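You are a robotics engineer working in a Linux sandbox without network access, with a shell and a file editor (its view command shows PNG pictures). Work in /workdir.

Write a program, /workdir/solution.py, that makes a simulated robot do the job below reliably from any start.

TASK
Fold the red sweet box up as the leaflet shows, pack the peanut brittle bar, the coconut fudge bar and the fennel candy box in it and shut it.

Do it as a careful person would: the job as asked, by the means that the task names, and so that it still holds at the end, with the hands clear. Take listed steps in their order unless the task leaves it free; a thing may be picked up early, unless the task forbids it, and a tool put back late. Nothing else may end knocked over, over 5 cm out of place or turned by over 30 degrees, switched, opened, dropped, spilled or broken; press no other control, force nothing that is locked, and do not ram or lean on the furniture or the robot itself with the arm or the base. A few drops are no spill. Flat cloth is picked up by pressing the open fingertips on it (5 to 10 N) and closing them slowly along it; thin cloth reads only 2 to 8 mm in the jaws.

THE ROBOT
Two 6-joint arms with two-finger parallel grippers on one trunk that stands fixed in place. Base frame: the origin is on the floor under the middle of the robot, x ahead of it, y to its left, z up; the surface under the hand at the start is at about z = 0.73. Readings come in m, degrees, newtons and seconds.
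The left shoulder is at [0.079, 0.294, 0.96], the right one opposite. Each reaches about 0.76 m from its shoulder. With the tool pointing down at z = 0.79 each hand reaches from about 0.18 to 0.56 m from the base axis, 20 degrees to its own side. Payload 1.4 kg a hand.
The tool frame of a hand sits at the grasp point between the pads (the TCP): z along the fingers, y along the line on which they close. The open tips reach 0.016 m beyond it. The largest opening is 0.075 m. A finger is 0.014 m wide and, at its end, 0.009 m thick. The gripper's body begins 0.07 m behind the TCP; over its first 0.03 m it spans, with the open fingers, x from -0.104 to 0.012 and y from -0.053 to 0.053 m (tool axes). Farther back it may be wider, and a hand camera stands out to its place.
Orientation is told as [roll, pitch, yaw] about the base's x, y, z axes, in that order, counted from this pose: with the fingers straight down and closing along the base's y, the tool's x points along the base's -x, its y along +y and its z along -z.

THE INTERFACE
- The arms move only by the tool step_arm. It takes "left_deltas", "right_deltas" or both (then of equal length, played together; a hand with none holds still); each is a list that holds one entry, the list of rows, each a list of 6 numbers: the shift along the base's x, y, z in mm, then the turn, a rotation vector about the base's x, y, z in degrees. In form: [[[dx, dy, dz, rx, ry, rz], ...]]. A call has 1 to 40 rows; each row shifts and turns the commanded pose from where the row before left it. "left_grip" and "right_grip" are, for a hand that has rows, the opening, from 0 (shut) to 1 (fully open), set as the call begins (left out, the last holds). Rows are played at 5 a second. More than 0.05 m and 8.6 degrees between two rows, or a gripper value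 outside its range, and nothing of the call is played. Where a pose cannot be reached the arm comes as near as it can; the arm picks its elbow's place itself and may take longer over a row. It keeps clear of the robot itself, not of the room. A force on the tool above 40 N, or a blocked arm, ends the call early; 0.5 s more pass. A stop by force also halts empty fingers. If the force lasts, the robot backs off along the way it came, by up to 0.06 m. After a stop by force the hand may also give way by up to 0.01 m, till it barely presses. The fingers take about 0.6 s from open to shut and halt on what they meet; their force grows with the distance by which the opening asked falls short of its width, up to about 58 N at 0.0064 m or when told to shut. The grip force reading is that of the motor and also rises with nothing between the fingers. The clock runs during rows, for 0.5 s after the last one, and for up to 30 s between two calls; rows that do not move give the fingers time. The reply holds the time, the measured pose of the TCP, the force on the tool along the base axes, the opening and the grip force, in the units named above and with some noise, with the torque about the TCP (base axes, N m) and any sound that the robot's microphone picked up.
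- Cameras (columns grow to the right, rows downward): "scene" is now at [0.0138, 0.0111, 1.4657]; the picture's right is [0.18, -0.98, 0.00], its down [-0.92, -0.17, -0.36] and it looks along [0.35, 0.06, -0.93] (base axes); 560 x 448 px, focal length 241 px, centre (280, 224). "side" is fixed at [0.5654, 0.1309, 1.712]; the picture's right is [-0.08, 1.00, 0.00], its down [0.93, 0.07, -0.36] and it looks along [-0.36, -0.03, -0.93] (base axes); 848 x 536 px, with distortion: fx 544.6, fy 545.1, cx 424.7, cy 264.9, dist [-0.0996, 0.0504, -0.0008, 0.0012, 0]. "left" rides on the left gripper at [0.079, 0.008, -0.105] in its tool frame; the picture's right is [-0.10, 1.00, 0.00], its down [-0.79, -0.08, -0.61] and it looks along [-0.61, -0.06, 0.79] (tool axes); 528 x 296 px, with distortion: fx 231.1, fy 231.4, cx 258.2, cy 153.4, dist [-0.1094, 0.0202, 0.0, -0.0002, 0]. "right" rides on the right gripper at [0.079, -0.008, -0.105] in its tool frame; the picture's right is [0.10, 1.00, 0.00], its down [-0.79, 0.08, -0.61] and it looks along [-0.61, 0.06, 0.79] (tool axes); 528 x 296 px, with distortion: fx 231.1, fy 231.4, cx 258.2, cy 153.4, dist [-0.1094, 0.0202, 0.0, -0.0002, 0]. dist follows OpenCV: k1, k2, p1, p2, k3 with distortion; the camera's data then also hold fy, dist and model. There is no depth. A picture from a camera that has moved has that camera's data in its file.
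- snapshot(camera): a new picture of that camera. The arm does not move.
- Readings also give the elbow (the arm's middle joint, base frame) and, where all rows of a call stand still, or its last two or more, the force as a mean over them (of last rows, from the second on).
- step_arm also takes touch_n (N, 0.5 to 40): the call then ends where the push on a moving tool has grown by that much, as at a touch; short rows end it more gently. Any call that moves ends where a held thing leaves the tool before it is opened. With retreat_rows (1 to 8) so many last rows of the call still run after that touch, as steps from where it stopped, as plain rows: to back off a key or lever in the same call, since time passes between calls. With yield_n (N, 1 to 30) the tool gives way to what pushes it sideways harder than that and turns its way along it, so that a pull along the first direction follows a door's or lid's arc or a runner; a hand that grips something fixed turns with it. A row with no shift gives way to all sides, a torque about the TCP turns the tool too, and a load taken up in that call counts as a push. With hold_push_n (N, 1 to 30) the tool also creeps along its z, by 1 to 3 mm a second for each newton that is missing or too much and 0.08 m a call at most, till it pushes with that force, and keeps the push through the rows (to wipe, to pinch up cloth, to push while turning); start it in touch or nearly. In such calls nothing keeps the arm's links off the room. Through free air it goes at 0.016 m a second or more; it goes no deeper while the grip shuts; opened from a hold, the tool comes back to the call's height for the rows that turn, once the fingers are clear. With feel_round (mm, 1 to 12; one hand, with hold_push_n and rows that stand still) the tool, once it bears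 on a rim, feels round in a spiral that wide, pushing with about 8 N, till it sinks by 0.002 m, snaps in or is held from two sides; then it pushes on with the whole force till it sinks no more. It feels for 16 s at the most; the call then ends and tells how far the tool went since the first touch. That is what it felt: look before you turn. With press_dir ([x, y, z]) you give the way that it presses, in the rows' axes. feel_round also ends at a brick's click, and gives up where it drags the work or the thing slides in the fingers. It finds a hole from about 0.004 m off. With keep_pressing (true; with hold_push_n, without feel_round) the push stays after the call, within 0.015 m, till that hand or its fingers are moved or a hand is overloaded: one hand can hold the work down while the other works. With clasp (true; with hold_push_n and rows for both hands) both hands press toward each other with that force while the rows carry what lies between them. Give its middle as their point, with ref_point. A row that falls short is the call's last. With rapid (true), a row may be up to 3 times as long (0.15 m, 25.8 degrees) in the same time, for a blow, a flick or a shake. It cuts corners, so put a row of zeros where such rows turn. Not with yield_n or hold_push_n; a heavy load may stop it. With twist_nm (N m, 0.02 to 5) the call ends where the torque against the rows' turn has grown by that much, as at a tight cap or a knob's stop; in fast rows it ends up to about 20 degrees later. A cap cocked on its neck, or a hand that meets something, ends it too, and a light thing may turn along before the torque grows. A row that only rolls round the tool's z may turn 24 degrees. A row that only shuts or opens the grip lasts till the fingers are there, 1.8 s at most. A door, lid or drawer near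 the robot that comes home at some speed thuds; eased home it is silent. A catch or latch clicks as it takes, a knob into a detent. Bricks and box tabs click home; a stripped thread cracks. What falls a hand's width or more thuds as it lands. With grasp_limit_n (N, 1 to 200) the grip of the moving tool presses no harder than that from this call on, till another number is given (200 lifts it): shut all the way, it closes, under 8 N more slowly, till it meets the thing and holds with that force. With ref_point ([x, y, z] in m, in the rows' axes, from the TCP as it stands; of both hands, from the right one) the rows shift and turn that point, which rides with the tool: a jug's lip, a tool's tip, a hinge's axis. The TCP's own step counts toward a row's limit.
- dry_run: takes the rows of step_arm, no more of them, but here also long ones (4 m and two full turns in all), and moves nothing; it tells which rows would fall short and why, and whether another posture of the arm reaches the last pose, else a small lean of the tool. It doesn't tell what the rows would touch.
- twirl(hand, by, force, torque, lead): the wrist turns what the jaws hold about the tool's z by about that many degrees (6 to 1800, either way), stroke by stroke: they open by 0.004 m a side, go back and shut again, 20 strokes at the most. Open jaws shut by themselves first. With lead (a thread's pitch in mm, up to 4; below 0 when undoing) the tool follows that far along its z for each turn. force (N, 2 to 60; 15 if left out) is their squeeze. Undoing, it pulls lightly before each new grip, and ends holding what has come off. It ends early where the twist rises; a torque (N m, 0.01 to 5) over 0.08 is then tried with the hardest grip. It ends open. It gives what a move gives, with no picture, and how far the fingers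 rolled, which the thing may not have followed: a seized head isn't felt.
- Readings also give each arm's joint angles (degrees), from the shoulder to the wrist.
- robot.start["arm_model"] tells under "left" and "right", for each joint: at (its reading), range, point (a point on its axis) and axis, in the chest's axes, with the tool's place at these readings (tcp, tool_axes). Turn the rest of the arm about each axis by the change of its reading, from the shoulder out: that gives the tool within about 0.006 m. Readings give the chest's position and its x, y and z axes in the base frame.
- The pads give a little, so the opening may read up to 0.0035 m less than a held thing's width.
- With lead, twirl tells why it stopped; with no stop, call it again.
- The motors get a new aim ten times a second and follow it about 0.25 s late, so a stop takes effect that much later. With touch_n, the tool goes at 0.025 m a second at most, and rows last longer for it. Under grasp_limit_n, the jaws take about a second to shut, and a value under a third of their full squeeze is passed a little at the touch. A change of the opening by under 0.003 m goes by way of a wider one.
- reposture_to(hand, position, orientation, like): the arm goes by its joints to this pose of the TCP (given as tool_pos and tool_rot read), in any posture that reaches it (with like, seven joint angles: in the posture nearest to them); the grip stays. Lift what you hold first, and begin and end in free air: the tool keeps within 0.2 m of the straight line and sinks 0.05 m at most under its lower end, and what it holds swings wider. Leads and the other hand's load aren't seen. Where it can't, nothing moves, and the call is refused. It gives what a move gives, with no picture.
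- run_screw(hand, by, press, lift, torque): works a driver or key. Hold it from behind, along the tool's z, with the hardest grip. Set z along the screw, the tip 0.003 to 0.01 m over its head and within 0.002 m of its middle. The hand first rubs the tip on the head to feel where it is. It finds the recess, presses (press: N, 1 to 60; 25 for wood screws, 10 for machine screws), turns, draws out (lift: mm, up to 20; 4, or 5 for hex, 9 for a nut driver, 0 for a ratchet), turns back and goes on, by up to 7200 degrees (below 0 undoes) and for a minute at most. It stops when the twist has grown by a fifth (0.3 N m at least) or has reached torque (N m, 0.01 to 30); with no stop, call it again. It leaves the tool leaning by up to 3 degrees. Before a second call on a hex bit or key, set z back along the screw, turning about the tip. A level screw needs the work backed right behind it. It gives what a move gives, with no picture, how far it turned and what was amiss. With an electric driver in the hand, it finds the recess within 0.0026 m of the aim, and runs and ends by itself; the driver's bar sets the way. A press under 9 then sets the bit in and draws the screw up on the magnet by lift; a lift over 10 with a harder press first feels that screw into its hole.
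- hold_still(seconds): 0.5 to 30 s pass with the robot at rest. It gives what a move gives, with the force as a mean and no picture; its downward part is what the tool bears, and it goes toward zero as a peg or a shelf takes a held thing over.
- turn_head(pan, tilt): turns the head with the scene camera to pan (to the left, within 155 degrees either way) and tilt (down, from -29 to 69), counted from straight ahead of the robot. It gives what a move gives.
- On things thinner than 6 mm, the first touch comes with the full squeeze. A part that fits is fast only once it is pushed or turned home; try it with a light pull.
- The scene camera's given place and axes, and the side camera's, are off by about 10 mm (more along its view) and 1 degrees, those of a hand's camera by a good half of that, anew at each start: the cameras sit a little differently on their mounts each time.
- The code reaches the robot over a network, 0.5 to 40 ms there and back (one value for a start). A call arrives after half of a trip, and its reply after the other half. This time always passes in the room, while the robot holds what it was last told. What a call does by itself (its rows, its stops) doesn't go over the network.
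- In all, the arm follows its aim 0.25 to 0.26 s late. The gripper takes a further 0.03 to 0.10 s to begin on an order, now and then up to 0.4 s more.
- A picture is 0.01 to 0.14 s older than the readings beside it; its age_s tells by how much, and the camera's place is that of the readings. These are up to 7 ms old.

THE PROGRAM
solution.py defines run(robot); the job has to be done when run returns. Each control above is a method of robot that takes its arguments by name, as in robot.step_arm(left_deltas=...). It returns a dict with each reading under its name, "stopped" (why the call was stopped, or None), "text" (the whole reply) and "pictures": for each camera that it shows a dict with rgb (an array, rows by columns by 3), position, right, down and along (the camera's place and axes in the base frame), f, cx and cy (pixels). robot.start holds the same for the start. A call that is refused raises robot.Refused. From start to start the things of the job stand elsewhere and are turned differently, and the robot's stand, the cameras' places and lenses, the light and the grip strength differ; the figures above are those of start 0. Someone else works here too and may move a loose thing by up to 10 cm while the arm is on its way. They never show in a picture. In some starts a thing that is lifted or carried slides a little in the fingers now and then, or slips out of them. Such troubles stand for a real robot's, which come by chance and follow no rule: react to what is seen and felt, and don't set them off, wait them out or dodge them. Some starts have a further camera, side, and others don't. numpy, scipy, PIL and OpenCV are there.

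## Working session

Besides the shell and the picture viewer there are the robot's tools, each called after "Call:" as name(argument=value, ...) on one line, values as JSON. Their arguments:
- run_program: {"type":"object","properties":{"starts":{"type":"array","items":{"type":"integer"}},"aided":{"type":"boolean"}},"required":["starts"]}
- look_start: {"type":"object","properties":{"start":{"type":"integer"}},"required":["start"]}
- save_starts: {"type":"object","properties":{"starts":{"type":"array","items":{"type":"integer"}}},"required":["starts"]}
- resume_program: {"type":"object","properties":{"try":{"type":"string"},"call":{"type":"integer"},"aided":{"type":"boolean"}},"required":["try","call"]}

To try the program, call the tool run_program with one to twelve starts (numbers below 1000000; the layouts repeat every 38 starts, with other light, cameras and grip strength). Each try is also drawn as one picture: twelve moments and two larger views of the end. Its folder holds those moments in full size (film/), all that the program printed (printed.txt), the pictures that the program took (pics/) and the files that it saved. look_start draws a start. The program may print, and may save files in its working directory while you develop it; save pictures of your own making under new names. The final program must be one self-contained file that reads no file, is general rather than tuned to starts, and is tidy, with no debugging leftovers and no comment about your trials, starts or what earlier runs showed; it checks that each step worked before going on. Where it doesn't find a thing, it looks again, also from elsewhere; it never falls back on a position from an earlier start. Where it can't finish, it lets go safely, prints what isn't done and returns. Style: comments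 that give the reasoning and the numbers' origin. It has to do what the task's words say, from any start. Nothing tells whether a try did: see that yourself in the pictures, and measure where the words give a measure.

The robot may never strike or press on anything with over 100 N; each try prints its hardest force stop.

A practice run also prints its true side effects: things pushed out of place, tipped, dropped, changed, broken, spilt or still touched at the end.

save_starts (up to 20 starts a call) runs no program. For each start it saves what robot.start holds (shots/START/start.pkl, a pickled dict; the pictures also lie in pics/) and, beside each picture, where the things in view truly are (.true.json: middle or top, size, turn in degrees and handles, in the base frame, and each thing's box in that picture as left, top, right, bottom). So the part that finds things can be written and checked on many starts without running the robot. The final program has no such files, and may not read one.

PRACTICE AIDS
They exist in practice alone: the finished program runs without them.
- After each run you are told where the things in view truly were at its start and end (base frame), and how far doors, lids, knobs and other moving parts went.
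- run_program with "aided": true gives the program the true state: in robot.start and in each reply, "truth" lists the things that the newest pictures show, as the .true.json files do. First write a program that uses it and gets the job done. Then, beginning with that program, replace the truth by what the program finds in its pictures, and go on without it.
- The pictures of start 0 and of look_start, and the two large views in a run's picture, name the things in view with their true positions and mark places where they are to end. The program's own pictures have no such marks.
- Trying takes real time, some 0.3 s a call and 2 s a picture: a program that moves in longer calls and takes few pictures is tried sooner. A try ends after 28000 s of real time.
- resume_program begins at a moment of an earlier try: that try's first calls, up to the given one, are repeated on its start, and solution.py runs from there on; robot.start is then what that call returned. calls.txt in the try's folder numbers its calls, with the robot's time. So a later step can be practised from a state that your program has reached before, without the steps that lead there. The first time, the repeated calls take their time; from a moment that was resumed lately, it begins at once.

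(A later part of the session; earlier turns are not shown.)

```bash
cd /workdir; cat src/50*.py
```

```text
# ---------------------------------------------------------------------------------------------------- pictures

# Only the hand cameras are used: they are the ones that can be tied to the fingertips.
FOCAL, CENTRE, SIZE = 232, np.array([320, 184]), (640, 368)         # the pictures are redrawn without distortion


def camera_pose(picture):
    left, _, right = np.linalg.svd([picture['right'], picture['down'], picture['along']])
    return frame(*(left @ right), 1000 * np.array(picture['position']) - TABLE * Z)


def project(camera, points):
    local = (points - camera[:3, 3]) @ camera[:3, :3]
    return FOCAL * local[..., :2] / np.maximum(local[..., 2:], 10) + CENTRE


def look_up(image, pixels):
    return image[np.clip(pixels[..., 1] + .5, 0, SIZE[1] - 1).astype(int),
                 np.clip(pixels[..., 0] + .5, 0, SIZE[0] - 1).astype(int)]


def blend(image, pixels):
    return cv2.remap(image, pixels.astype(np.float32), None, cv2.INTER_LINEAR, borderMode=cv2.BORDER_REPLICATE)


def disc(radius):
    return cv2.getStructuringElement(cv2.MORPH_ELLIPSE, (2 * radius + 1, 2 * radius + 1))


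def grown(mask, radius):
    return (cv2.dilate if radius > 0 else cv2.erode)(mask.astype(np.uint8), disc(abs(radius))) > 0


def shadow(camera, *parts):
    """The pixels that convex sets of points cover."""
    mask = np.zeros(SIZE[::-1], np.uint8)
    for points in parts:
        points = points[(points - camera[:3, 3]) @ camera[:3, 2] > 10]
        if len(points) > 2:
            cv2.fillConvexPoly(mask, cv2.convexHull(np.rint(8 * project(camera, points)).astype(np.int32)), 1, shift=3)
    return mask > 0


class View:
    """A picture from a hand, with the state of the arms when it was taken."""

    def __init__(self, hand, picture):
        self.side, self.joints, self.lag, self.width = hand.side, hand.joints, hand.joints - hand.commanded, hand.width
        lens = np.array([[picture['f'], 0, picture['cx'] - .5], [0, picture['fy'], picture['cy'] - .5], [0, 0, 1]])
        ideal = np.array([[FOCAL, 0, CENTRE[0]], [0, FOCAL, CENTRE[1]], [0, 0, 1.]])
        source = cv2.initUndistortRectifyMap(lens, np.array(picture['dist'], float), None, ideal, SIZE, cv2.CV_32FC2)[0]
        self.rgb = cv2.remap(picture['rgb'], source, None, cv2.INTER_CUBIC, borderMode=cv2.BORDER_REPLICATE)
        self.border = ((source < 2) | (source > np.array(picture['rgb'].shape[1::-1]) - 3)).any(-1)
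        self.border[[0, -1]] = self.border[:, [0, -1]] = True
        self.other = hand.other.bulk()
        self.develop()
        self.settle(hand)

    def develop(self):
        red, green, _ = np.moveaxis(self.rgb.astype(np.float32), -1, 0)
        self.redness = red - 1.1 * green                    # about nought on the table, the fingers and white paper
        self.card = cv2.blur(red - 1.8 * green, (3, 3)) > 4         # the orange and pink wrappers are paler than this

    def settle(self, hand):
        """Work out where the camera was and what the robot hid, from the hand's present calibration."""
        self.camera = hand.true(self.joints, self.lag)[0] @ hand.mount
        own = shadow(hand.mount, *hand_parts(self.width)[:3], hand.load)
        self.blind = self.border | grown(own, 3) | grown(shadow(self.camera, *self.other), 4)

    def sees(self, points):
        return ~look_up(self.blind, project(self.camera, points))


def find_edges(image, camera, points, across, reach, floor):
    """How far (in pixels) along each direction the image falls off most sharply, and by what share of its level."""
    steps = np.arange(-reach - 3, reach + 3.1, .5)
    pixel = norm(points - camera[:3, 3]) / FOCAL
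    profile = blend(image, project(camera, points[:, None] + across[:, None] * np.outer(pixel, steps)[..., None]))
    drop, steps = profile[:, 2:-6] - profile[:, 6:-2], steps[4:-4]
    share = drop / np.maximum(profile[:, :-8], floor)
    best = (share * np.exp(-(steps / reach) ** 2 / 2)).argmax(1)
    offset = steps[best]
    for _ in range(3):              # the edge is at the middle of the fall
        weight = np.maximum(drop, 1e-3) ** 3 * np.exp(-((steps - offset[:, None]) / 1.6) ** 4)
        offset = weight @ steps / weight.sum(1)
    return offset, share[np.arange(len(best)), best]


def robust_step(effects, misses, noise, scale, state, spread):
    """The change of a state that best explains the misses, with Cauchy weights and a prior of nought; its covariance."""
    effects, change = effects * spread, np.zeros(len(state))
    for _ in range(5):
        weights = 1 / noise ** 2 / (1 + ((misses - effects @ change) / scale) ** 2)
        normal = effects.T @ (effects * weights[:, None]) + np.eye(len(state))
        change = np.linalg.solve(normal, effects.T @ (weights * misses) - state / spread)
    return change * spread, inv(normal) * np.outer(spread, spread)


def facing(along, sight, outward):
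    """Unit vectors square to an edge and to the line of sight, on the outward side."""
    across = unit(np.cross(along, sight))
    return across * np.where(dot(across, outward) < 0, -1, 1)[:, None]


def twist_effects(points, across, centre):
    """How far a shift (mm) and a turn about the centre (degrees) move the points across their edges."""
    return np.hstack([across, np.cross(points - centre, across) * DEG])


def fit_mount(hand, views):
    """The camera's place in the tool frame, from the outlines of the open fingers. Its given place is 5 mm off."""
    outer = [(4.2, 3.3, 15), (6.4, 6.8, -14), (6, 19.1, -42)]       # ridges of the finger at +y, from its pad's plane
    inner = [(2, .1, 15.1), (-5.2, -.3, 14), (-18.7, 0, 0), (-30.4, .8, -13), (-52.2, 2.1, -38)]
    rows = []
    for side in (1, -1):
        for ridge, outward in ((outer, side), (inner, -side)):
            ridge = (np.array(ridge) + Y * OPEN / 2) * (1, side, 1)
            for a, b in zip(ridge, ridge[1:]):
                count = int(norm(b - a) / 2.5)
                rows += [(a + (b - a) * (i + .5) / count, b - a, Y * outward) for i in range(count)]
    points, along, outward = np.swapaxes(rows, 0, 1)
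    across = facing(along, hand.mount[:3, 3] - points, outward)
    dark = -cv2.GaussianBlur(np.mean([np.sqrt(view.rgb + np.float32(4)).sum(-1) for view in views], 0), (0, 0), .8)

    trials = vector(*np.mgrid[-15:16, -15:16, -18:19:3]).reshape(-1, 3) @ hand.mount[:3, :3].T
    inside, outside = (blend(dark, project(hand.mount, points + gap * across + trials[:, None])) for gap in (-.7, .7))
    state = np.r_[trials[np.sqrt(np.maximum(inside - outside, 0)).sum(1).argmax()], 0, 0, 0]
    for reach in (4, 3, 2.5):
        mount = inv(nudge(state)) @ hand.mount
        offset, fall = find_edges(dark, mount, points, across, reach, 1)
        pixel, good = norm(points - mount[:3, 3]) / FOCAL, fall > .6
        effects = twist_effects(points, across, 0) / pixel[:, None]
        state += robust_step(effects[good], offset[good], .6, .5, state, np.array([6, 6, 6, .45, .45, .45]))[0]
    return inv(nudge(state)) @ hand.mount


# ---------------------------------------------------------------------------------------------------- seeing the box

def card_hits(eye, targets, poses):
    """For each panel and ray: where the ray meets it (0 at the eye, 1 at the ray's target), or infinity."""
    start, flat = put(inv(poses), eye)[:, None], put(inv(poses), targets)
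    along = (CARD / 2 - start[..., 2]) / ((flat - start)[..., 2] + 1e-9)
    spots = start + along[..., None] * (flat - start)
    inside = np.array([SHEET.read(outside, spot) < 0 for outside, spot in zip(OUTSIDE, spots)])
    return np.where(inside & (along > 0), along, np.inf)


def visible_edges(camera, poses):
    """Points of the edges that a picture should show, the way out across each, their panels, and whether card lies behind."""
    own, eye = poses[EDGE_PANELS], camera[:3, 3]
    points = dot(own[:, :3, :3], EDGE_POINTS[:, None]) + own[:, :3, 3]
    up, outward, sight = own[:, :3, 2], dot(own[:, :3, :3], EDGE_NORMALS[:, None]), eye - points
    points = points + up * np.sign(dot(up, sight))[:, None] * CARD / 2
    across, distance = facing(np.cross(up, outward), sight, outward), norm(sight)
    pixel = distance[:, None] / FOCAL
    within = card_hits(eye, points - 1.5 * pixel * across, poses)
    beyond = card_hits(eye, points + (1 + 2 * pixel) * across, poses)
    covered = np.isfinite(within).any(0)
    within[EDGE_PANELS, np.arange(len(points))] = np.inf
    in_front = np.minimum(within, beyond).min(0) > 1 - 5 / distance
    # A cut edge shows the card's pale core, so it can be seen against other panels as well.
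    core_shows = EDGE_IS_CUT & (CARD * dot(outward, unit(sight)) > .8 * pixel[:, 0])
    backed_by_card = np.isfinite(beyond).any(0)
    good = covered & in_front & (~backed_by_card | core_shows | (EDGE_IS_CUT & (beyond.min(0) > 1 + 12 / distance)))
    return points[good], across[good], EDGE_PANELS[good], backed_by_card[good]


def crease_effects(poses, points, across, panels):
    """How far a degree at each crease moves the points across their edges."""
    turns = poses @ CREASES @ inv(poses)
    return dot(put(turns, points), across).T * RIDES_ON[panels] * DEG


def stray_share(views, poses):
    """The share of the box's silhouette in which the views show no red."""
    models = [shadow(view.camera, *map(put, poses, OUTLINES)) & ~view.blind for view in views]
    return sum(grown(model & ~view.card, -2).sum() for model, view in zip(models, views)) / (np.sum(models) + 1)


class Fit:
    """The box's pose and fold angles that best fit the edges in some views, near a guess with the given spreads."""

    def __init__(self, views, box, angles, box_spread, angle_spread=0, slack=(.8, .15), reaches=(10, 6, 4, 2.5, 2)):
        count = len(NAMES)
        # The state: a nudge of the box, the changes of the angles, and a small nudge for each view's own error.
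        spread = np.r_[box_spread, angle_spread + np.zeros(count), np.tile(np.repeat(slack, 3), len(views))] + 1e-4
        state, self.guess = np.zeros(len(spread)), angles
        for reach in reaches:
            self.update(box, angles, state)
            rows = [np.zeros((0, len(state) + 3))]
            for number, view in enumerate(views):
                own = slice(6 + count + 6 * number, 12 + count + 6 * number)
                poses = self.nudged(self.box, state[own]) @ frames(self.angles)
                points, across, panels, on_red = visible_edges(view.camera, poses)
                pixel = norm(points - view.camera[:3, 3]) / FOCAL
                seen = view.sees(points + 2 * pixel[:, None] * across) & view.sees(points - 2 * pixel[:, None] * across)
                if seen.any():
                    points, across, panels, pixel = points[seen], across[seen], panels[seen], pixel[seen]
                    offset, fall = find_edges(view.redness, view.camera, points, across, reach, 25)
                    inward, rise = find_edges(view.redness, view.camera, points, -across, reach, 25)
                    rising = on_red[seen] & (fall < .2) & (rise > fall)      # a shaded panel before a lit one
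                    offset, fall = np.where(rising, -inward, offset), np.where(rising, rise, fall)
                    effects = np.zeros((len(points), len(state)))
                    effects[:, :6] = effects[:, own] = twist_effects(points, across, self.box[:3, 3])
                    effects[:, 6:6 + count] = crease_effects(poses, points, across, panels)
                    good = (fall > .15) & view.sees(points + (offset * pixel)[:, None] * across)
                    rows.append(np.c_[effects, offset * pixel, pixel, good])
            rows = np.vstack(rows)
            effects, misses, pixel, good = rows[:, :-3], rows[:, -3], rows[:, -2], rows[:, -1] > 0
            # Neighbouring points err alike, so each counts as no better than a pixel and a millimetre.
            change, self.covariance = robust_step(effects[good], misses[good], pixel[good] + 1, pixel[good] * reach / 4,
                                                  state, spread)
            state += change
        self.update(box, angles, state)
        matched = good & (np.abs(misses - effects @ change) < .6 * pixel + .7)
        self.matched, self.share = matched.sum(), matched.sum() / max(len(rows), 1)
        self.doubt = np.sqrt(np.diag(self.covariance))[:6 + count]
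        telling = (effects[:, 6:6 + count] / pixel[:, None]) ** 2
        self.support = dict(zip(NAMES, matched @ telling / (telling.sum(0) + .05)))     # the same share for each crease
        self.stray = stray_share(views, self.box @ frames(self.angles))
        self.score = self.matched - (~matched).sum() / 3 - 1500 * self.stray
        self.sound = self.share > .62 and self.stray < .015 and self.matched > 50 * len(views)

    @staticmethod
    def nudged(box, step):
        return moved(nudge(np.r_[0, 0, 0, step[3:]]) @ moved(box, -box[:3, 3]), box[:3, 3] + step[:3])

    def update(self, box, angles, state):
        self.box = self.nudged(box, state[:6])
        self.angles = {name: angles.get(name, 0) + change for name, change in zip(NAMES, state[6:])}
        self.angles['lid'] = min(self.angles['lid'], 93)        # then it lies on the side walls


def search_box(views, angles, place, reach, turn):
    """Rough poses, within reach and turn of a place, at which the silhouette has red inside and none outside; best first."""
    images = [cv2.GaussianBlur(np.where(view.card, 1., -1) * ~view.blind, (0, 0), 2) for view in views]

    def scan(centre, step, count, yaws):
        offsets = step * vector(*np.mgrid[-count:count + 1, -count:count + 1], 0).reshape(-1, 3)
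        for yaw in yaws:
            scores = 0
            for view, image in zip(views, images):
                points, across, _, on_red = visible_edges(view.camera, lying(*centre + Z * yaw) @ frames(angles))
                points, across = points[~on_red][::3] + offsets[:, None], across[~on_red][::3] * (2 + step / 1.5)
                scores = scores + sum(weight * look_up(image, project(view.camera, points + side * across)).sum(1)
                                      for side, weight in ((-1, 1), (1, -.7)))
            yield scores.max(), *(centre + offsets[scores.argmax()] + Z * yaw)

    rough = np.array(list(scan(place, 14, int(reach / 14), np.arange(-turn, turn + 1, 8))))
    peaks = rough[(rough[:, 0] >= np.roll(rough[:, 0], 1)) & (rough[:, 0] >= np.roll(rough[:, 0], -1))]
    fine = [max(scan(peak[1:], 3.5, 5, np.arange(-8, 9, 2))) for peak in peaks[np.argsort(-peaks[:, 0])[:4]]]
    return [lying(*place) for _, *place in sorted(fine, reverse=True)]


# ---------------------------------------------------------------------------------------------------- table and sweets

FLOOR = Grid((-100, -800), (1000, 800), 4)
# Size and hue of the sweets, the longest first. Hue is the direction of the colour defined below.
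SWEETS = {'peanut brittle bar': ((105, 42, 16), -52), 'coconut fudge bar': ((90, 44, 17), 22),
          'fennel candy box': ((70, 46, 18), -135)}


def colours(view, blur=3):
    """log(red / green) and log(blue / green): less the table's, that is free of shadows and colour casts."""
    logs = np.log(cv2.blur(view.rgb.astype(np.float32), (blur, blur)) + 2)
    return logs[..., [0, 2]] - logs[..., 1:2]


def wrapper(name, view, tint, in_box):
    """The pixels that have the colour of a sweet's wrapper. Blur makes a colour paler, but keeps its hue."""
    colour = colours(view) - tint - (.1 * in_box, 0)        # the light in the box is redder
    hue = wrap(atan2(colour[..., 1], colour[..., 0]) - SWEETS[name][1])
    card = colour[..., 0] > .65 if in_box else grown(view.card, 3)
    return (np.abs(hue) < 32 - 4 * in_box) & (norm(colour) > .2) & ~card & ~view.blind


def on_floor(views, images, height=0):
    """The mean of the images over the views that see each cell of the table."""
    total, count = 0, 1e-3
    for view, image in zip(views, images):
        pixels = project(view.camera, FLOOR.points + Z * height)
        seen = ~look_up(view.blind, pixels) & (norm(FLOOR.points - view.camera[:3, 3]) < 700)
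        total, count = total + seen * look_up(image, pixels), count + seen
    return total / count


def peaks_of(values, blur, count):
    """Places of the highest hills in a map of the table."""
    values = cv2.GaussianBlur(values, (0, 0), blur / FLOOR.cell)
    tops = (values == cv2.dilate(values, disc(5))) & (values > .3 * values.max())
    return FLOOR.points[tops][np.argsort(-values[tops])[:count]]


def footprint(name, margin=0):
    length, width, _ = SWEETS[name][0]
    return vector([-1, 1, 1, -1], [-1, -1, 1, 1], 0) * (length / 2 + margin, width / 2 + margin, 0)


def solid(name):
    return np.vstack([footprint(name), footprint(name) + Z * SWEETS[name][0][2]])


def sweet_distance(name, pose, points):
    size = np.array(SWEETS[name][0])
    return norm(np.maximum(np.abs(put(inv(pose), points) - Z * size / 2) - size / 2, 0))


def hulls(mask):
    """Convex hulls of a mask's patches: once with small gaps closed, once with gaps as wide as a label."""
    for patches in (grown(grown(mask, 3), -3), grown(grown(grown(grown(mask, -1), 1), 15), -15)):
        for outline in cv2.findContours(patches.astype(np.uint8), cv2.RETR_EXTERNAL, cv2.CHAIN_APPROX_SIMPLE)[0]:
            yield cv2.convexHull(outline)[:, 0]


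def find_sweet(name, views, tints, base=0):
    """Where a sweet may lie, base mm over the table: pairs of a doubt in mm and a pose, the best first.

    The wrapper's colour runs round the label, so the hull of a patch of that colour is the sweet's silhouette.
    In the box, only the top face keeps its colour.
    """
    shape = solid(name)[4 if base else 0:] + base * Z
    (length, width, _), found = SWEETS[name][0], []
    ways = vector(cos(np.arange(0, 360, 10)), sin(np.arange(0, 360, 10))).T
    for view in views:
        eye = view.camera[:3, 3]
        for hull in hulls(wrapper(name, view, tints[view.side], base > 0)):
            rays = unit(np.c_[(hull - CENTRE) / FOCAL, np.ones(len(hull))]) @ view.camera[:3, :3].T
            if rays[:, 2].max() > -.3:                      # too slanting a sight
                continue
            spots = eye + rays * (shape[:, 2].mean() - eye[2]) / rays[:, 2:]
            centre, sides, yaw = cv2.minAreaRect(spots[:, :2].astype(np.float32))
            if not .6 < sides[0] * sides[1] / length / width < 3.5:
                continue
            pixel, extents = norm(spots.mean(0) - eye) / FOCAL, (hull @ ways).max(0)

            def misses(place):
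                seen = project(view.camera, put(lying(*place), shape))
                return pixel * ((seen @ ways).max(0) - extents)

            fit = min((least_squares(misses, (*centre, yaw + turn), loss='soft_l1', max_nfev=15) for turn in (0, 90)),
                      key=lambda fit: fit.cost)
            if np.abs(fit.fun).mean() < 2 + pixel:
                found.append((np.abs(fit.fun).mean() + 2 * pixel, moved(lying(*fit.x), base * Z)))
    return sorted(found, key=lambda option: option[0])


class Room:
    """Where the table is, and how far it is from there to anything that stands on it or behind it."""

    def __init__(self):
        self.free = 450 - norm(FLOOR.points)            # until it has been seen: nothing tall stands this near
        self.table = self.posts = self.free

    def survey(self, views, tints, own):
        """The job's own things, given as convex sets of points, hide free table."""
        bare = [(norm(colours(view, 5) - tints[view.side]) < .07) | grown(shadow(view.camera, *own), 3) for view in views]
        known = FLOOR.fill(*map(hull_of, own))
        table = grown(grown((on_floor(views, bare) > .3) | grown(known, 3), 1), -3)
        pieces = cv2.connectedComponents(table.astype(np.uint8))[1]
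        table = grown(pieces == np.bincount(pieces[known & table]).argmax(), 2)
        pieces = cv2.connectedComponents((~table).astype(np.uint8))[1]
        table |= np.bincount(pieces.ravel())[pieces] < 45           # specks under 3 cm across
        # The near edge is the longest straight piece of the rim by the robot. On this side of it there is nothing to hit.
        rim, normals = FLOOR.points[table & ~grown(table, -1) & ~grown(known, 5)], put(rz(np.arange(-70, 71)), X)
        steps = np.arange(100, 420, 2)
        votes = (np.abs((normals @ rim.T)[:, None] - steps[:, None]) < 6).sum(-1)
        turn, step = np.unravel_index(votes.argmax(), votes.shape)
        beyond = FLOOR.points @ normals[turn] - steps[step]
        robot = (np.abs(FLOOR.points) < (200, 460, 1)).all(-1)
        things = ~table & ~robot & ((beyond > 20) | (norm(FLOOR.points) > 590))
        self.table = -FLOOR.distance(table & (beyond > 0))
        self.free = FLOOR.distance(things)
        self.posts = FLOOR.distance(things & ~grown(grown(things, -10), 16))

    def clearance(self, points):
        """Wide things are leaflets, which lean back. Slim ones stand upright, and count as 150 mm tall."""
        height = points[..., 2]
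        shrink = 1 - .4 * height / np.maximum(norm(points[..., :2]), 200)
        return np.minimum(FLOOR.read(self.free, points * shrink[..., None]),
                          np.hypot(FLOOR.read(self.posts, points), np.maximum(height - 150, 0)))
```

```bash
cd /workdir; cat src/60*.py
```

```text
# ---------------------------------------------------------------------------------------------------- knowing the scene

BOX_SPREAD = np.array([8, 8, .7, .4, .4, 4])        # how far a step may shift and turn the box unawares
WANTED = np.r_[.7, .7, 9, 9, 9, .3, np.full(len(NAMES), 1.5)]       # how well a look should tell its place and folds


class Job:
    def __init__(self, robot):
        self.robot, self.rng = robot, np.random.default_rng(1)
        self.hands = {side: Hand(self, side) for side in (RIGHT, LEFT)}
        self.room, self.tints, self.sweets = Room(), {}, {}
        self.box, self.angles = None, dict.fromkeys(NAMES, 0.)
        self.outcomes = []                  # other angles that the steps since the last look may have left
        self.fresh = False                  # whether nothing has been touched since the last look
        self.locked, self.packed = [], []   # sides whose tabs are in their slots; sweets that are in the box
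        self.swept, self.moves = FLOOR.fill(), []       # where sweets have been in the way, and which
        self.awkward = []                   # places of the box at which an arm has failed to reach in this stage
        self.clicks, self.done = 0, []      # how many tabs have clicked; the steps taken on the side wall in hand

    def call(self, control, **arguments):
        try:
            reply = getattr(self.robot, control)(**arguments)
        except self.robot.Refused as refusal:
            raise Trouble(f'{control} was refused: {refusal}')
        if control not in ('snapshot', 'dry_run'):
            self.clicks += reply.get('heard', '').count('click')
            for hand in self.hands.values():
                hand.read(reply)
        return reply

    def wait(self, seconds):
        self.call('hold_still', seconds=seconds)

    def free_hands(self):
        return [hand for hand in self.hands.values() if not hand.holding]

    def let_go(self):
        for hand in self.hands.values():
            if hand.holding:
                hand.retreat()

    def recover(self):
        """Get both hands clear after a trouble. Near each other the arms cut rows short unsaid, so they start afresh."""
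        self.fresh = False
        for hand in sorted(self.hands.values(), key=lambda hand: bool(hand.holding)):
            for _ in range(2):
                try:
                    if hand.holding or hand.force.any() or (hand.clearances(hand.joints[None], hand.width)[0] < 20).any():
                        hand.retreat()
                    hand.settle()
                    break
                except Trouble as trouble:
                    print('while backing off:', trouble)

    def card_distance(self, points):
        distance = np.full(points.shape[:-1], 60.)
        if self.box is not None:
            local, extent = put(inv(self.box), points), corners(self.angles)
            near = ((local > extent.min(0) - 40) & (local < extent.max(0) + 40)).all(-1)
            distance[near] = np.minimum(card_distance(local[near], self.angles), 60)
        return distance

    def survey(self):
        """Look over the table, calibrate both arms on the flat blank, and map the free table and the sweets."""
        self.box, views = None, []
        for hand in self.hands.values():
            hand.go(grip=OPEN, wait=3)
            views.append(hand.snap())
        for hand in self.hands.values():
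            for x, y, tilt in ((370, 220, 25), (290, 190, 0), (225, 300, -8), (250, 410, 12)):
                views += hand.snap_from(hand.upright(vector(x, -hand.side * y, 225), tilt))
            own = [view for view in views if view.side == hand.side]
            hand.mount = fit_mount(hand, own)
            for view in own:
                view.settle(hand)
        self.box = self.find_blank(views)
        sightings = [sighting for view in views for sighting in self.sight_blank(view)]
        for hand in self.hands.values():
            self.calibrate(sightings)
            hand.other.park()
            for pose in self.spread_lookouts(hand, [view.joints for view, *_ in sightings if view.side == hand.side]):
                for view in hand.snap_from(pose):
                    views.append(view)
                    sightings += self.sight_blank(view)
        self.calibrate(sightings, check=True)
        for view in views:
            view.settle(self.hands[view.side])
        ring = put(self.box, SHEET.points[np.abs(np.min(OUTSIDE, 0) - 20) < 1])
        for side in self.hands:
            self.tints[side] = np.median(np.vstack([look_up(colours(view), project(view.camera, ring[view.sees(ring)]))
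                                                    for view in views if view.side == side]), 0)
        for name in SWEETS:
            found = find_sweet(name, views, self.tints)
            self.sweets[name] = found[0][1] if found else None
            if not found or found[0][0] > 8:
                self.spot(name)
        self.room.survey(views, self.tints, [put(self.box, outline) for outline in OUTLINES]
                         + [put(pose, solid(name)) for name, pose in self.sweets.items()])
        self.fresh = True

    @staticmethod
    def fit_blank(view, guesses):
        """The flat blank as an arm sees it before calibration, when it may be 40 mm and 6 degrees off."""
        fits = [Fit([view], guess, {}, (40, 40, 25, 5, 5, 8), slack=(0, 0), reaches=(22, 16, 10, 6, 4, 2.5, 2))
                for guess in guesses]
        return [fit for fit in fits if fit.share > .75 and fit.matched > 70]

    def find_blank(self, views):
        reds = on_floor(views, [view.card for view in views])
        for peak in peaks_of(reds, 80, 2):
            around = peak + block((-150, -150, 0), (150, 150, 1), 30)
            for view in sorted(views, key=lambda view: -view.sees(around).sum())[:4]:
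                fits = self.fit_blank(view, search_box([view], {}, peak, 130, 180))
                if fits:
                    return lying(*place_of(max(fits, key=lambda fit: fit.matched).box))
        raise Trouble('the flat blank is not to be seen')

    def sight_blank(self, view):
        """The blank's pose in the camera's frame and the weight that it deserves, if the view shows it well."""
        fits = (self.fit_blank(view, [self.box])
                or self.fit_blank(view, search_box([view], {}, place_of(self.box), 90, 16)[:1]))
        floor = np.diag(np.repeat([.6, .12], 3) ** 2)       # what the arm model leaves unexplained
        return [(view, inv(view.camera) @ fit.box, inv(np.linalg.cholesky(fit.covariance[:6, :6] + floor)))
                for fit in fits]

    def spread_lookouts(self, hand, visited):
        """Lookouts on the blank with the joints as far apart as can be, in the order of a short round."""
        poses, joints, shares = hand.lookouts(put(self.box, EDGE_POINTS[::6]), 270, 420)
        if len(poses) < 20:
            raise Trouble(f'the {hand.name} hand cannot get a look at the blank')
        chosen = []
        for _ in range(8):
            novelty = norm(joints[:, None] - np.vstack([hand.joints, *visited, *joints[chosen]])).min(1)
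            chosen.append((novelty * np.minimum(shares, .7) ** 4).argmax())
        last = hand.joints
        while chosen:
            nearest = chosen.pop(np.abs(joints[chosen] - last).max(1).argmin())
            last = joints[nearest]
            yield poses[nearest]

    def calibrate(self, sightings, check=False):
        """Find the errors of both arms, and the blank's place, that make all sightings of the blank agree."""
        groups = {side: [np.array(column) for column in zip(*[(view.joints, view.lag, seen, weight)
                                                              for view, seen, weight in sightings if view.side == side])]
                  for side in self.hands}

        def misses(state):
            for (side, hand), errors in zip(self.hands.items(), state[:36].reshape(2, 18)):
                if groups[side]:
                    joints, lags, seen, weights = groups[side]
                    blank = hand.true(joints, lags, ERROR_MEAN + ERROR_SPREAD * errors)[0] @ hand.mount @ seen
                    yield dot(weights, difference(blank, lying(*state[36:]))[:, None])

        state = least_squares(lambda state: np.r_[np.vstack([*misses(state)]).ravel(), state[:36]],
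                              np.r_[np.zeros(36), place_of(self.box)], loss='soft_l1', f_scale=2, max_nfev=20).x
        agreeing = [(norm(miss) < 6).sum() for miss in misses(state)]
        if check and (len(agreeing) < 2 or min(agreeing) < 6 or sum(agreeing) < .8 * len(sightings)):
            raise Trouble('the sightings of the blank disagree')
        self.box = lying(*state[36:])
        for hand, errors in zip(self.hands.values(), state[:36].reshape(2, 18)):
            hand.errors = ERROR_MEAN + ERROR_SPREAD * errors
            hand.aim = hand.true(hand.planned, -hand.lead)[0]

    # ---- following the box as it is folded

    def expect(self, *outcomes):
        """The angles that the coming step should leave; after them, those that it leaves when it goes wrong."""
        self.outcomes += [{name: self.angles[name] for name in outcomes[0]}, *outcomes[1:]]
        self.angles, self.fresh = self.angles | outcomes[0], False

    def in_doubt(self):
        return [name for name in NAMES if any(name in outcome for outcome in self.outcomes)]

    def spreads(self):
        """How far each crease may be from where it is thought to be."""
        spreads = dict.fromkeys(NAMES, 5) | {'base': 3 if self.angles['base'] > 3 else .3} | dict.fromkeys(self.in_doubt(), 15)
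        spreads |= {on_side(name, side): .5 for side in self.locked for name in SIDE_PANELS if name != 'wing'}
        return np.array(list(spreads.values()))

    def best_lookout(self, hand, known):
        """The lookout that tells most about what is least known, and what would then be known (an inverse covariance)."""
        poses, joints, shares = hand.lookouts(put(self.box, corners(self.angles)), 190, 340)
        effort = np.abs(joints - hand.joints).max(1) / 100
        panels, other, options = self.box @ frames(self.angles), hand.other.bulk(), []
        for i in np.argsort(effort / 4 - shares)[:30]:
            camera = poses[i] @ hand.mount
            points, across, numbers, on_red = visible_edges(camera, panels)
            effects = np.c_[twist_effects(points, across, self.box[:3, 3]), crease_effects(panels, points, across, numbers)]
            effects /= (1 + on_red + norm(points - camera[:3, 3]) / FOCAL)[:, None]
            effects = effects[~look_up(hand.blind | shadow(camera, *other), project(camera, points))]
            then = known + effects.T @ effects
            options.append((np.log1p(np.diag(inv(then)) / WANTED ** 2).sum() + effort[i], i, then))
        if not options:
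            raise Trouble(f'the {hand.name} hand cannot get a look at the box')
        _, i, known = min(options)
        return poses[i], known

    def look(self):
        """Measure the box's place and folds, from as many sides as it takes to be sure of them."""
        if self.fresh:
            return
        hand = min(self.free_hands(), key=lambda hand: norm(put(inv(self.box) @ hand.aim, TIP)))
        hand.clear_way()
        known, views, misfits = np.diag(1 / np.r_[BOX_SPREAD, self.spreads()] ** 2), [], 0
        for _ in range(10):
            if misfits % 2:                                 # an overview helps to find the box again
                views = views[-2:] + self.look_at(self.box[:3, 3] + self.rng.normal(0, 15 * misfits, 3) * (1, 1, 0), [hand], 180)
            else:
                pose, known = self.best_lookout(hand, known)
                views = views[-3:] + hand.snap_from(pose)
            if len(views) > bool(self.outcomes):
                fit = self.track(views)
                if fit.sound:
                    self.adopt(fit)
                    doubted = [6 + NAMES.index(name) for name in self.in_doubt() if 'top' not in name and 'inner' not in name]
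                    if len(views) > 2 or (fit.doubt < 2 * WANTED)[[0, 1, 5, *doubted]].all():
                        self.outcomes, self.fresh = [], True
                        return
                misfits += not fit.sound or misfits % 2
        raise Trouble('the box does not look as it should')

    def adopt(self, fit):
        self.move_box(lying(*place_of(fit.box)))
        self.angles = fit.angles | {'base': max(fit.angles['base'], 0)}

    def move_box(self, box):
        for name in self.packed:
            self.sweets[name] = box @ inv(self.box) @ self.sweets[name]
        self.box = box

    def track(self, views):
        """The best fit among the expected state, the likely mishaps, other places, and other angles of single creases."""
        for view in views:
            view.blind |= grown(shadow(view.camera, *[put(pose, solid(name)) for name, pose in self.sweets.items()]), 3)
            if put(self.box, rim(self.angles))[:, 0].min() < BEAM[1, 0] + 40:       # card under the beam is hidden or dark
                view.blind |= shadow(view.camera, block(BEAM[0] * (1, 1, 0), BEAM[1], 40)) & ~view.card
        guesses = [self.angles] + [self.angles | outcome for outcome in self.outcomes]
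        if 5 < self.angles['back'] < 95 and len(self.free_hands()) == 2 and not self.locked:
            guesses += [self.angles | {'base': angle, 'back': angle} for angle in min(self.angles['back'], 75) + np.array([0, 7])]
        if self.angles['base'] > 3:
            guesses.append(self.angles | {'base': 0})

        spreads = self.spreads()

        def fit(box, angles):
            return Fit(views, box, angles, BOX_SPREAD, spreads + 5 * RIDES_ON[0] * (angles['base'] > 3))

        def merit(fit):
            return fit.score - 2 * sum(np.log1p(((fit.angles[name] - self.angles[name]) / spread) ** 2)
                                       for name, spread in zip(NAMES, spreads) if spread > 1)

        fits = [fit(self.box, guess) for guess in guesses]
        if not any(fit.sound and fit.share > .72 for fit in fits):
            for guess in guesses:
                fits += [fit(box, guess) for box in search_box(views, guess, place_of(self.box), 150, 40)[:2]]
                fits += [fit(self.box, guess | {'back': guess['back'] + more}) for more in (-14, -7, 7, 14) if guess['back'] > 8]
        best = max(fits, key=merit)
        for number, name in enumerate(NAMES):
            if spreads[number] > 1 and name != 'base' and 'top' not in name and best.support[name] < .65:
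                # The panels that ride on this crease may have been bent to make up for it, so they start afresh.
                start = best.angles | {other: best.guess[other] for other in np.array(NAMES)[RIDES_ON[:, number]]}
                step = 6 if name in ('back', 'lid') else 15
                angles = start[name] + step * np.arange(-3, 4) if spreads[number] < 15 else np.arange(-20, 125, step)
                if spreads[number] > 5 or best.doubt[6 + number] < 4 or name in ('back', 'lid'):
                    fits = [fit(lying(*place_of(best.box)), start | {name: angle}) for angle in angles]
                    best = max([best] + [fit for fit in fits if fit.support[name] > .6 and fit.matched > best.matched + 4],
                               key=merit)
        # What the pictures do not bear out stays as it was thought to be.
        best.angles |= {name: best.guess[name] for name in NAMES if best.support[name] < .4}
        return best

    # ---- finding the sweets

    def look_at(self, place, hands, size=70):
        """A picture of a place on the table, and of what lies within the size of it, from well above."""
        options = []
        for hand in hands:
            poses, joints, shares = hand.lookouts(place + block((-size, -size, 0), (size, size, 1), 50), 130 + size, 270 + size)
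            sights = unit((poses @ hand.mount)[:, :3, 3] - place)
            options += zip(shares + sights[:, 2] - np.abs(joints - hand.joints).max(1) / 400, [hand] * len(poses), poses)
        if not options:
            return []
        _, hand, pose = max(options, key=lambda option: option[0])
        hand.clear_way()
        return hand.snap_from(pose)

    def stack_height(self):
        return max([CARD] + [self.sweets[name][2, 3] + SWEETS[name][0][2] for name in self.packed])

    def spot(self, name):
        """Find a sweet: where it was last seen, else in the box, else all over the table. Any find is looked at closely."""
        places = [self.box[:3, 3], *vector([350, 480, 330, 500, 330, 350, 480], [280, 130, 80, -80, 450, -280, 330], 0)]
        if self.sweets[name] is not None:
            places.insert(0, self.sweets[name][:3, 3])
        for _ in range(12):
            if places:
                place = places.pop(0)
                views = self.look_at(place, self.free_hands())
                found = [option for option in find_sweet(name, views, self.tints, self.stack_height())
                         if (np.abs(put(inv(self.box), option[1][:3, 3])[:2]) < (90, 59)).all()]
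                found = found or find_sweet(name, views, self.tints)
                if found and found[0][0] < 6.5 and norm(found[0][1][:3, 3] - place) < 110:
                    self.sweets[name] = found[0][1]
                    return
                places[:0] = [pose[:3, 3] for _, pose in found[:1]]
        raise Trouble(f'the {name} is not to be seen')
```

```bash
cd /workdir; cat src/70*.py src/75*.py
```

```text
# ---------------------------------------------------------------------------------------------------- moving the box

def pinch(name, angles, spot, turn, point=TIP):
    """The pose that pinches a panel; the spot and the tool's axes are given as on the flat blank."""
    return panel(name, angles) @ at((*spot, CARD / 2), turn, point)


def bend(hand, pose_at, start, end, force, point=TIP):
    """Follow pose_at from one set of angles to another."""
    count = 1 + int(np.abs(np.subtract(end, start)).max() / 5)
    hand.move(*[pose_at(*np.atleast_1d(angles)) for angles in ramp(start, end, count)], force=force, point=point,
              turn=6, step=12)


def shut_jaws(hand):
    hand.move(grip=0, wait=3)
    if not .8 < hand.width < 6:
        raise Trouble('the jaws missed the card')


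# The box is held and carried by its front wall. A grip is a place along that wall and the hand's lean.
ASIDE = 50, 45                                  # this one leaves room for the other hand
GRIPS = ASIDE, (30, 20), (0, 0), (-30, -20)


def front_grip(grip, front=90, base=0):
    """Where the box is rocked back, the jaws come down upright all the same."""
    x, lean = grip
    return pinch('front', {'base': base, 'front': front}, (x, -103), rx(90 + base) @ tilted(lean, 0, 90))


def over(pose):
    return moved(backed(pose, 45), 10 * Z)


def holding_poses(grip, angles):
    """Left alone, the box rocks back until a half raised lid lies on the table."""
    first = front_grip(grip, angles['front'], angles['back'] if 5 < angles['back'] < 45 else angles['base'])
    return np.array([front_grip(grip), first, over(first)])


def holding_ease(hand, grip, angles, boxes):
    return np.min([hand.ease(hand.world(pose, boxes)) for pose in holding_poses(grip, angles)], 0)


class Needs:
    """The poses that a hand has to take at the box, those in which it presses hard, and whether the other holds the box."""

    def __init__(self, hand, poses, pressing=(), held=False):
        self.hand, self.held = hand, held
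        self.poses = [(hand, pose, 0) for pose in poses] + [(hand, pose, 20) for pose in pressing]
        if held:
            self.poses += [(hand.other, pose, 0) for pose in holding_poses(ASIDE, hand.job.angles)]


PLACES = vector(*np.mgrid[270:560:15, -280:281:20, -204:25:6]).reshape(-1, 3)
AMPLE = 12                  # degrees of ease beyond which one place for the box is as good as another


def rate(job, places, needs, angles=None):
    """How well each place of the box (x, y, yaw) suits the needs, as the least ease that it leaves."""
    angles, boxes = angles or job.angles, lying(*places.T)
    ease = np.minimum(FLOOR.read(job.room.table, put(boxes, OUTLINES[0])).min(-1) / 2, AMPLE)

    def limit(measure):
        """Hopeless places are not looked at any further."""
        left = np.flatnonzero(ease > -8)
        if len(left):
            ease[left] = np.minimum(ease[left], measure(left))

    def commanded(hand, pose, force, left):
        world = hand.world(pose, boxes[left])
        return hand.pressing(world, force) if force else world

    def arm_gap(left):
        links = {RIGHT: [], LEFT: []}
        for hand, pose, force in needs.poses:
            links[hand.side].append(hand.links(hand.inverse(commanded(hand, pose, force, left)))[:, ::2])
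        return np.min([norm(a[:, :, None] - b[:, None]).min((1, 2)) for a in links[RIGHT] for b in links[LEFT]], 0)

    for hand, pose, force in needs.poses:
        limit(lambda left: hand.ease(commanded(hand, pose, force, left)))
        if put(pose, TIP)[2] < 5:                           # these fingertips have to stand on the table
            limit(lambda left: FLOOR.read(job.room.table, put(hand.world(pose, boxes[left]), TIP)) / 3)
    limit(lambda left: job.room.clearance(put(boxes[left], rim(angles))).min(-1) / 3)
    limit(lambda left: job.room.clearance(put(lying(*way_to(job, places[left], 4)[:3].T), rim(angles))).min((1, 2)))
    if needs.held:
        limit(lambda left: (arm_gap(left) - ARM_GAP) / 2)
    elif angles['front'] > 60:                              # some hand has to be able to fetch the box from there
        limit(lambda left: np.max([holding_ease(hand, grip, angles, boxes[left])
                                   for hand in job.hands.values() for grip in GRIPS], 0))
    for place in job.awkward:
        ease -= 8 * (effort(place, places) < .5)
    return ease


def effort(start, places):
    return norm(places[..., :2] - start[:2]) / 100 + np.abs(wrap(places[..., 2] - start[2])) / 30


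def best_place(job, choices, angles=None):
    """Among places and choices of needs, the pair that suits best. The box is not moved for a small gain."""
    places = np.vstack([place_of(job.box), PLACES])
    eases = np.array([rate(job, places, needs, angles) for needs in choices])
    scores = eases + 4 * np.minimum(eases - 5, 0) - effort(places[0], places)
    scores[:, 0] += AMPLE * (eases[:, 0] > 6)
    for name, pose in job.sweets.items():                   # nor does it go for little where a sweet has to make way
        if name not in job.packed:
            points = put(inv(lying(*places.T)) @ pose, solid(name)[4:])
            scores -= 2 * (1 + job.moves.count(name)) * (card_distance(points, angles or job.angles).min(-1) < 25)
    choice, i = np.unravel_index(scores.argmax(), scores.shape)
    return places[i], choices[choice]


def way_to(job, place, count=12):
    change = place - place_of(job.box)
    change[..., 2] = wrap(change[..., 2])
    return place_of(job.box) + np.multiply.outer(ramp(0, 1, count), change)


def carry(hand, place, force):
    """Slide the box over the table by the panel in the jaws."""
    job, grip = hand.job, inv(hand.job.box) @ hand.aim
    hand.clear_way()
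    way = way_to(job, place, 2 + int(4 * effort(place_of(job.box), place)))
    job.fresh = False
    try:
        hand.go(lying(*way.T) @ grip, force=force, step=18, turn=5)
    finally:
        job.move_box(lying(*place_of(hand.pose() @ inv(grip))))
    hand.go(job.box @ grip)             # friction leaves the soft arm a little short; it must not go on pulling


def hold(hand, grip):
    job = hand.job
    if hand.holding == grip:
        return
    job.let_go()
    job.look()
    hand.clear_way()
    start = job.angles['front'], job.angles['base']
    pose = front_grip(grip, *start)
    hand.approach(over(pose), 34)
    job.fresh, hand.holding = False, grip
    hand.move(backed(pose, 30), pose, step=12)
    shut_jaws(hand)
    bend(hand, partial(front_grip, grip), start, (90, 0), 2)
    job.angles |= {'front': 90, 'base': 0}


def bring(job, place, keeper):
    """Carry the box to a place, changing hands where one cannot go on. The keeper is to hold it there, if any is."""
    for _ in range(4):
        if effort(place_of(job.box), place) < .2:
            return
        way = np.vstack([place_of(job.box), way_to(job, place)])
        eases = {(hand, grip): hand.ease(hand.world(front_grip(grip), lying(*way.T)))
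                 for hand in job.hands.values() for grip in GRIPS}
        for (hand, grip), ease in eases.items():
            if hand.holding != grip:
                ease[0] = holding_ease(hand, grip, job.angles, job.box)
        least = np.clip(np.max([*eases.values()], 0).min() - .5, -3, 3)
        counts = {option: np.cumprod(ease > least).sum() for option, ease in eases.items()}
        hand, grip = max(counts, key=lambda option: (counts[option], option[0].holding == option[1],
                                                     option == (keeper, ASIDE), min(eases[option].min(), 8)))
        if counts[hand, grip] < 2:
            raise OutOfReach('neither hand can carry the box')
        hold(hand, grip)
        carry(hand, way[counts[hand, grip] - 1], 2)


def arrange(job, poses, sides=(RIGHT, LEFT), pressing=(), held=False):
    """Put the box where one hand can take these poses, with the other holding it if need be. Returns that hand."""
    place, needs = best_place(job, [Needs(job.hands[side], poses, pressing, held) for side in sides])
    hand = needs.hand
    make_way(job, lying(*way_to(job, place).T), needs.poses)
    bring(job, place, hand.other if held else None)
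    if held:
        hold(hand.other, ASIDE)
        hand.other.move(force=8)
    else:
        job.let_go()
    job.look()
    hand.clear_way()
    return hand


# ---- The flat blank offers nothing to grip, so a fingertip on the table shoves its edge.

GYRATION = 150              # friction resists the blank's turning as if it all acted this far from its middle


def list_shoves():
    """For pushes square to the blank's straight edges: the fingertip's spot, its direction, and the blank's motions."""
    outside = np.min(OUTSIDE, 0)
    points, normals = (values[EDGE_IS_CUT][::3] for values in (EDGE_POINTS * (1, 1, 0), EDGE_NORMALS))
    tangents = np.cross(normals, Z)
    good = np.all([SHEET.read(outside, points + 17 * normals) > 14]
                  + [np.abs(SHEET.read(outside, points + along * tangents)) < 2 for along in (-12, 12)], 0)
    for point, normal in zip(points[good], normals[good]):
        for direction in put(rz([-12, 0, 12]), -normal):
            turning = np.cross(point - MIDDLE, direction)[2] / GYRATION ** 2 + 1e-6
            pivot = twist(Z, MIDDLE + np.cross(Z, direction) / turning)
            lever = norm(put(pivot, point))
            for length in (20, 45, 75, 110, 150):           # of the fingertip's way
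                yield point + 8 * normal, direction, screw(pivot, np.linspace(0, length, 8) * np.sign(turning) / lever / DEG)


def shove_poses(hand, places, directions):
    """Poses for a fingertip at the places, and their ease. Tilted into its push, a fingertip rides over the card."""
    away = (places - hand.pivots[0]) * (1, 1, 0)
    tilt = np.clip((norm(away).max(-1) - 420) / 4.5, 0, np.where(dot(unit(away[:, 0]), directions) < .2, 30, 6))
    poses = np.array([hand.upright(places + Z * 5 * sin(tilt)[:, None, None], tilt[:, None], yaw) for yaw in (0, 70, -70)])
    ease = np.minimum(hand.ease(poses[:, :, ::2]), FLOOR.read(hand.job.room.table, places[:, ::2]) / 3).min(-1)
    best = np.minimum(ease, 8).argmax(0), np.arange(len(places))
    return poses[best], ease[best]


def shove(job, goals):
    """One push toward the nearest of the goal places, chosen by looking two pushes ahead."""
    def coordinates(boxes):
        return np.concatenate([put(boxes, MIDDLE)[..., :2], GYRATION * boxes[..., :2, 0]], -1)

    tree = cKDTree(coordinates(lying(*goals.T)))
    spots, directions, motions = map(np.array, zip(*list_shoves()))
    boxes = job.box @ motions
    ways = dot(boxes[..., :3, :3], spots[:, None, None]) + boxes[..., :3, 3]
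    directions = directions @ job.box[:3, :3].T
    ways = np.concatenate([ways[:, :1] - 9 * directions[:, None], ways], 1)
    plans = {hand: shove_poses(hand, ways, directions) for hand in job.hands.values()}
    ease = np.max([ease for _, ease in plans.values()], 0)
    room = job.room.clearance(put(boxes, rim({}))).min(-1)
    table = FLOOR.read(job.room.table, put(boxes, MIDDLE))
    allowed = np.flatnonzero((ease > 4) & (room.min(1) >= np.minimum(room[:, 0] - 4, 15))
                             & (table[:, -1] >= np.minimum(table[:, 0], 70)))
    if not len(allowed):
        raise Trouble('the blank cannot be shoved')
    left = tree.query(coordinates(boxes[allowed, -1]))[0]
    costs = {}
    for i, distance in sorted(zip(allowed, left), key=lambda option: option[1])[:120]:
        next_spots = put(boxes[i, -1], spots)
        near = np.min([norm(next_spots - hand.pivots[0] * (1, 1, 0)) for hand in plans], 0) < 460
        near &= (next_spots[:, 0] > 250) & (FLOOR.read(job.room.table, next_spots) > 20)
        then = tree.query(coordinates(boxes[i, -1] @ motions[near, -1]))[0].min(initial=np.inf)
        costs[i] = min(distance, then + 15) + .3 * distance + .03 * norm(ways[i, -1] - ways[i, 0])
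    i = min(costs, key=costs.get)
    hand = max(plans, key=lambda hand: plans[hand][1][i])
    poses = plans[hand][0][i]
    if make_way(job, boxes[i], [], ways[i]):
        return
    hand.clear_way()
    hand.travel(moved(poses[0], 30 * Z), 0)
    job.fresh = False
    hand.go(moved(poses[0], 2 * Z), step=10)
    hand.go(poses[0], force=1)
    rise = 0
    for part in np.array_split(np.arange(1, 9), 3):
        hand.go(moved(poses[part], rise * Z), step=12)
        while hand.lag() > 12 and rise < 6:                 # the fingertip sticks to the table
            rise += 1.5
            hand.go(moved(poses[part[-1]], rise * Z))
        job.move_box(boxes[i, part[-1] - 1])
        if hand.lag() > 25:                                 # the blank has met something
            break
    hand.go(moved(hand.pose(), 35 * Z - 5 * directions[i]), force=0, step=12)


def lay_out(job, poses, pressing):
    """The hand that can take these poses at the flat blank; if neither can, None, after a shove toward a better place."""
    choices = [Needs(hand, poses, pressing) for hand in job.hands.values()]
    places = np.vstack([place_of(job.box), PLACES])
    scores = np.array([rate(job, places, needs) for needs in choices])
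    if scores[:, 0].max() < min(scores.max() - 4, 5):
        return shove(job, places[scores.max(0) > min(scores.max() - 1.5, 10)])
    needs = choices[scores[:, 0].argmax()]
    if not make_way(job, job.box[None], needs.poses):
        needs.hand.clear_way()
        return needs.hand
# ---------------------------------------------------------------------------------------------------- the sweets

def list_grasps():
    """Grasps across a sweet's width in its own frame, and what each costs: upright and square is best."""
    lean, roll, yaw, flip = (values.ravel() for values in np.meshgrid(np.arange(-50, 51, 5), [0, -7, 7, -14, 14],
                                                                      [0, -12, 12, -24, 24], [90, -90]))
    poses = at((0, 0, 0), rz(yaw) @ rx(roll) @ ry(lean) @ rz(flip) @ DOWN)
    lift = 2.5 - put(poses, np.vstack(hand_parts(45)))[..., 2].min(-1)
    return moved(poses, np.outer(lift, Z))[lift < 13], (np.abs(lean) + 3 * np.abs(roll) + 2 * np.abs(yaw))[lift < 13]


GRASPS, GRASP_COSTS = list_grasps()
UPRIGHT = GRASPS[GRASP_COSTS == 0]


def opening(name):
    return SWEETS[name][0][1] + 22


def choose_grasp(job, name, hands, goal=None):
    """The cheapest grasp that a hand reaches, if given also with the sweet at the goal: (cost, hand, grasp), or None."""
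    options, pose = [], job.sweets[name]
    fingers = put(pose @ GRASPS, np.vstack(hand_parts(opening(name))[:2])[::3])
    gaps = [sweet_distance(other, place, fingers).min(-1) for other, place in job.sweets.items()
            if other != name and place[2, 3] > pose[2, 3] - 8]
    gaps.append(job.card_distance(put(pose @ GRASPS, np.vstack(hand_parts(opening(name)))[::4])).min(-1) + 3 * (pose[2, 3] > 0))
    costs = GRASP_COSTS + 8 * np.maximum(4 - np.min(gaps, 0), 0)
    for hand in hands:
        ease = np.min([hand.ease(moved(end @ GRASPS, up * Z)) for end in (pose, pose if goal is None else goal)
                       for up in (0, 50)], 0)
        cost = np.where(ease > 2, costs + 3 * np.maximum(AMPLE - ease, 0), np.inf)
        options.append((cost.min(), hand, GRASPS[cost.argmin()]))
    best = min(options, key=lambda option: option[0])
    return best if np.isfinite(best[0]) else None


def held(hand, name):
    return 10 < hand.width < opening(name) - 6


def transfer(hand, name, grasp, goal, height):
    """Pick a sweet up and lay it down at the goal, coming from that height."""
    job = hand.job
    hand.clear_way()
    hand.travel(moved(job.sweets[name] @ grasp, 70 * Z), OPEN)
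    # Loose things get moved about, so the last look comes just before the hand goes down.
    found = find_sweet(name, [hand.snap()], job.tints)
    if found and norm(found[0][1][:3, 3] - job.sweets[name][:3, 3]) > 12:
        raise Trouble(f'the {name} has moved')
    pose = job.sweets[name] @ grasp
    hand.go(moved(pose, 25 * Z), grip=opening(name))
    hand.go(pose, step=10)
    hand.go(grip=0, squeeze=18, wait=6)
    hand.go(moved(pose, 45 * Z), step=15)
    if not held(hand, name):
        raise Trouble(f'the jaws missed the {name}')
    hand.load = put(inv(grasp), solid(name))
    try:
        hand.travel(moved(goal @ grasp, height * Z))
        if held(hand, name):
            hand.go(moved(goal @ grasp, 15 * Z), step=20)
            hand.go(goal @ grasp, step=8)
    except Trouble:
        if held(hand, name):                # it is laid back, not dropped
            hand.travel(moved(pose, 45 * Z))
            hand.go(pose, step=10)
        raise
    if not held(hand, name):
        raise Trouble(f'the {name} slipped out')
    job.sweets[name], hand.load = goal, np.zeros((0, 3))
    hand.go(grip=opening(name) - 4, wait=3)
    hand.go(moved(hand.aim, (height + 20) * Z), step=20)


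def set_aside(job, name):
    """Lay a sweet where it is easy to pick up again, away from where the box and the hands have been or will be."""
    job.let_go()
    job.spot(name)
    choice = choose_grasp(job, name, job.hands.values())
    if choice is None:
        raise Trouble(f'the {name} is out of reach')
    _, hand, grasp = choice
    goals = lying(*np.mgrid[140:540:20, -560:561:20, 0:360:30].reshape(3, -1))
    outlines = put(goals, block(*footprint(name)[::2], 30))
    ease = np.minimum(hand.ease(goals @ grasp), np.max([hand.ease(goals @ upright) for upright in UPRIGHT], 0))
    gaps = [FLOOR.read(np.minimum(job.room.table, job.room.free), outlines) + 15, job.card_distance(outlines)]
    gaps += [sweet_distance(other, pose, outlines) for other, pose in job.sweets.items() if other != name]
    gap = np.min(gaps, (0, 2))
    # The box is worked on in front of either shoulder, and its panels reach about 300 mm from its middle.
    busy = [job.box[:3, 3], vector(400, 110 * hand.side, 0), vector(400, -110 * hand.side, 0)]
    scores = (np.minimum(FLOOR.read(FLOOR.distance(job.swept), outlines).min(-1), 70) + np.minimum(gap, 60) / 2
              + np.minimum(cKDTree(busy).query(goals[:, :3, 3])[0], 360) / 4 + 3 * np.minimum(ease, AMPLE)
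              - norm(goals[:, :3, 3] - job.sweets[name][:3, 3]) / 50)
    allowed = np.flatnonzero((gap > 30) & (ease > 5))
    if not len(allowed):
        raise Trouble(f'there is no room for the {name}')
    goal = goals[allowed[scores[allowed].argmax()]]
    if norm(difference(goal, job.sweets[name])) > 25:
        transfer(hand, name, grasp, goal, 50)
    job.fresh = False


def make_way(job, boxes, poses, spots=np.zeros((0, 3))):
    """Set aside the sweets that the box would meet on its way, or the hands at its end. Tells whether there were any."""
    card = put(boxes, np.vstack([rim(job.angles), block((-93, -59, 0), (93, 59, 1), 24)])).reshape(-1, 3)
    points = np.vstack([card, spots, *[hand.points(hand.world(pose, boxes[-1]), OPEN) for hand, pose, _ in poses]])
    job.swept |= FLOOR.fill(hull_of(points[points[:, 2] < 40]))
    # A sweet that has been moved twice is left where it is: it comes to no harm by being pushed along.
    in_the_way = [name for name, pose in job.sweets.items() if name not in job.packed and job.moves.count(name) < 2
                  and sweet_distance(name, pose, points).min() < 20]
    for name in in_the_way:
        job.moves.append(name)
        set_aside(job, name)
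    return bool(in_the_way)


def stowed(job, name):
    """Whether a sweet lies in the box, clear of the strips along the walls where the wings and the flap come down."""
    return (np.abs(put(inv(job.box) @ job.sweets[name], footprint(name))[:, :2] - (0, 6)) < (76, 53)).all()


def pack(job, name):
    """Stack a sweet in the middle of the box."""
    goal = shift(vector(0, -4, job.stack_height() + 1))
    upright = [moved(goal @ UPRIGHT[0], up * Z) for up in (0, 90)]
    side = LEFT if job.sweets[name][1, 3] > -100 else RIGHT
    hand = arrange(job, upright, [side])
    job.spot(name)
    if not stowed(job, name):
        choices = [(choose_grasp(job, name, [hand], job.box @ goal @ rz(turn)), turn) for turn in (0, 180)]
        # Leaning by more than 20 degrees, the hand would not fit between the walls.
        choices = [(*choice, turn) for choice, turn in choices if choice and choice[2][2, 2] < -cos(21)]
        if not choices:
            return set_aside(job, name)
        _, _, grasp, turn = min(choices, key=lambda choice: choice[0])
        job.fresh = False
        transfer(hand, name, grasp, job.box @ goal @ rz(turn), 85)
        job.spot(name)
    if stowed(job, name):
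        job.packed.append(name)
```

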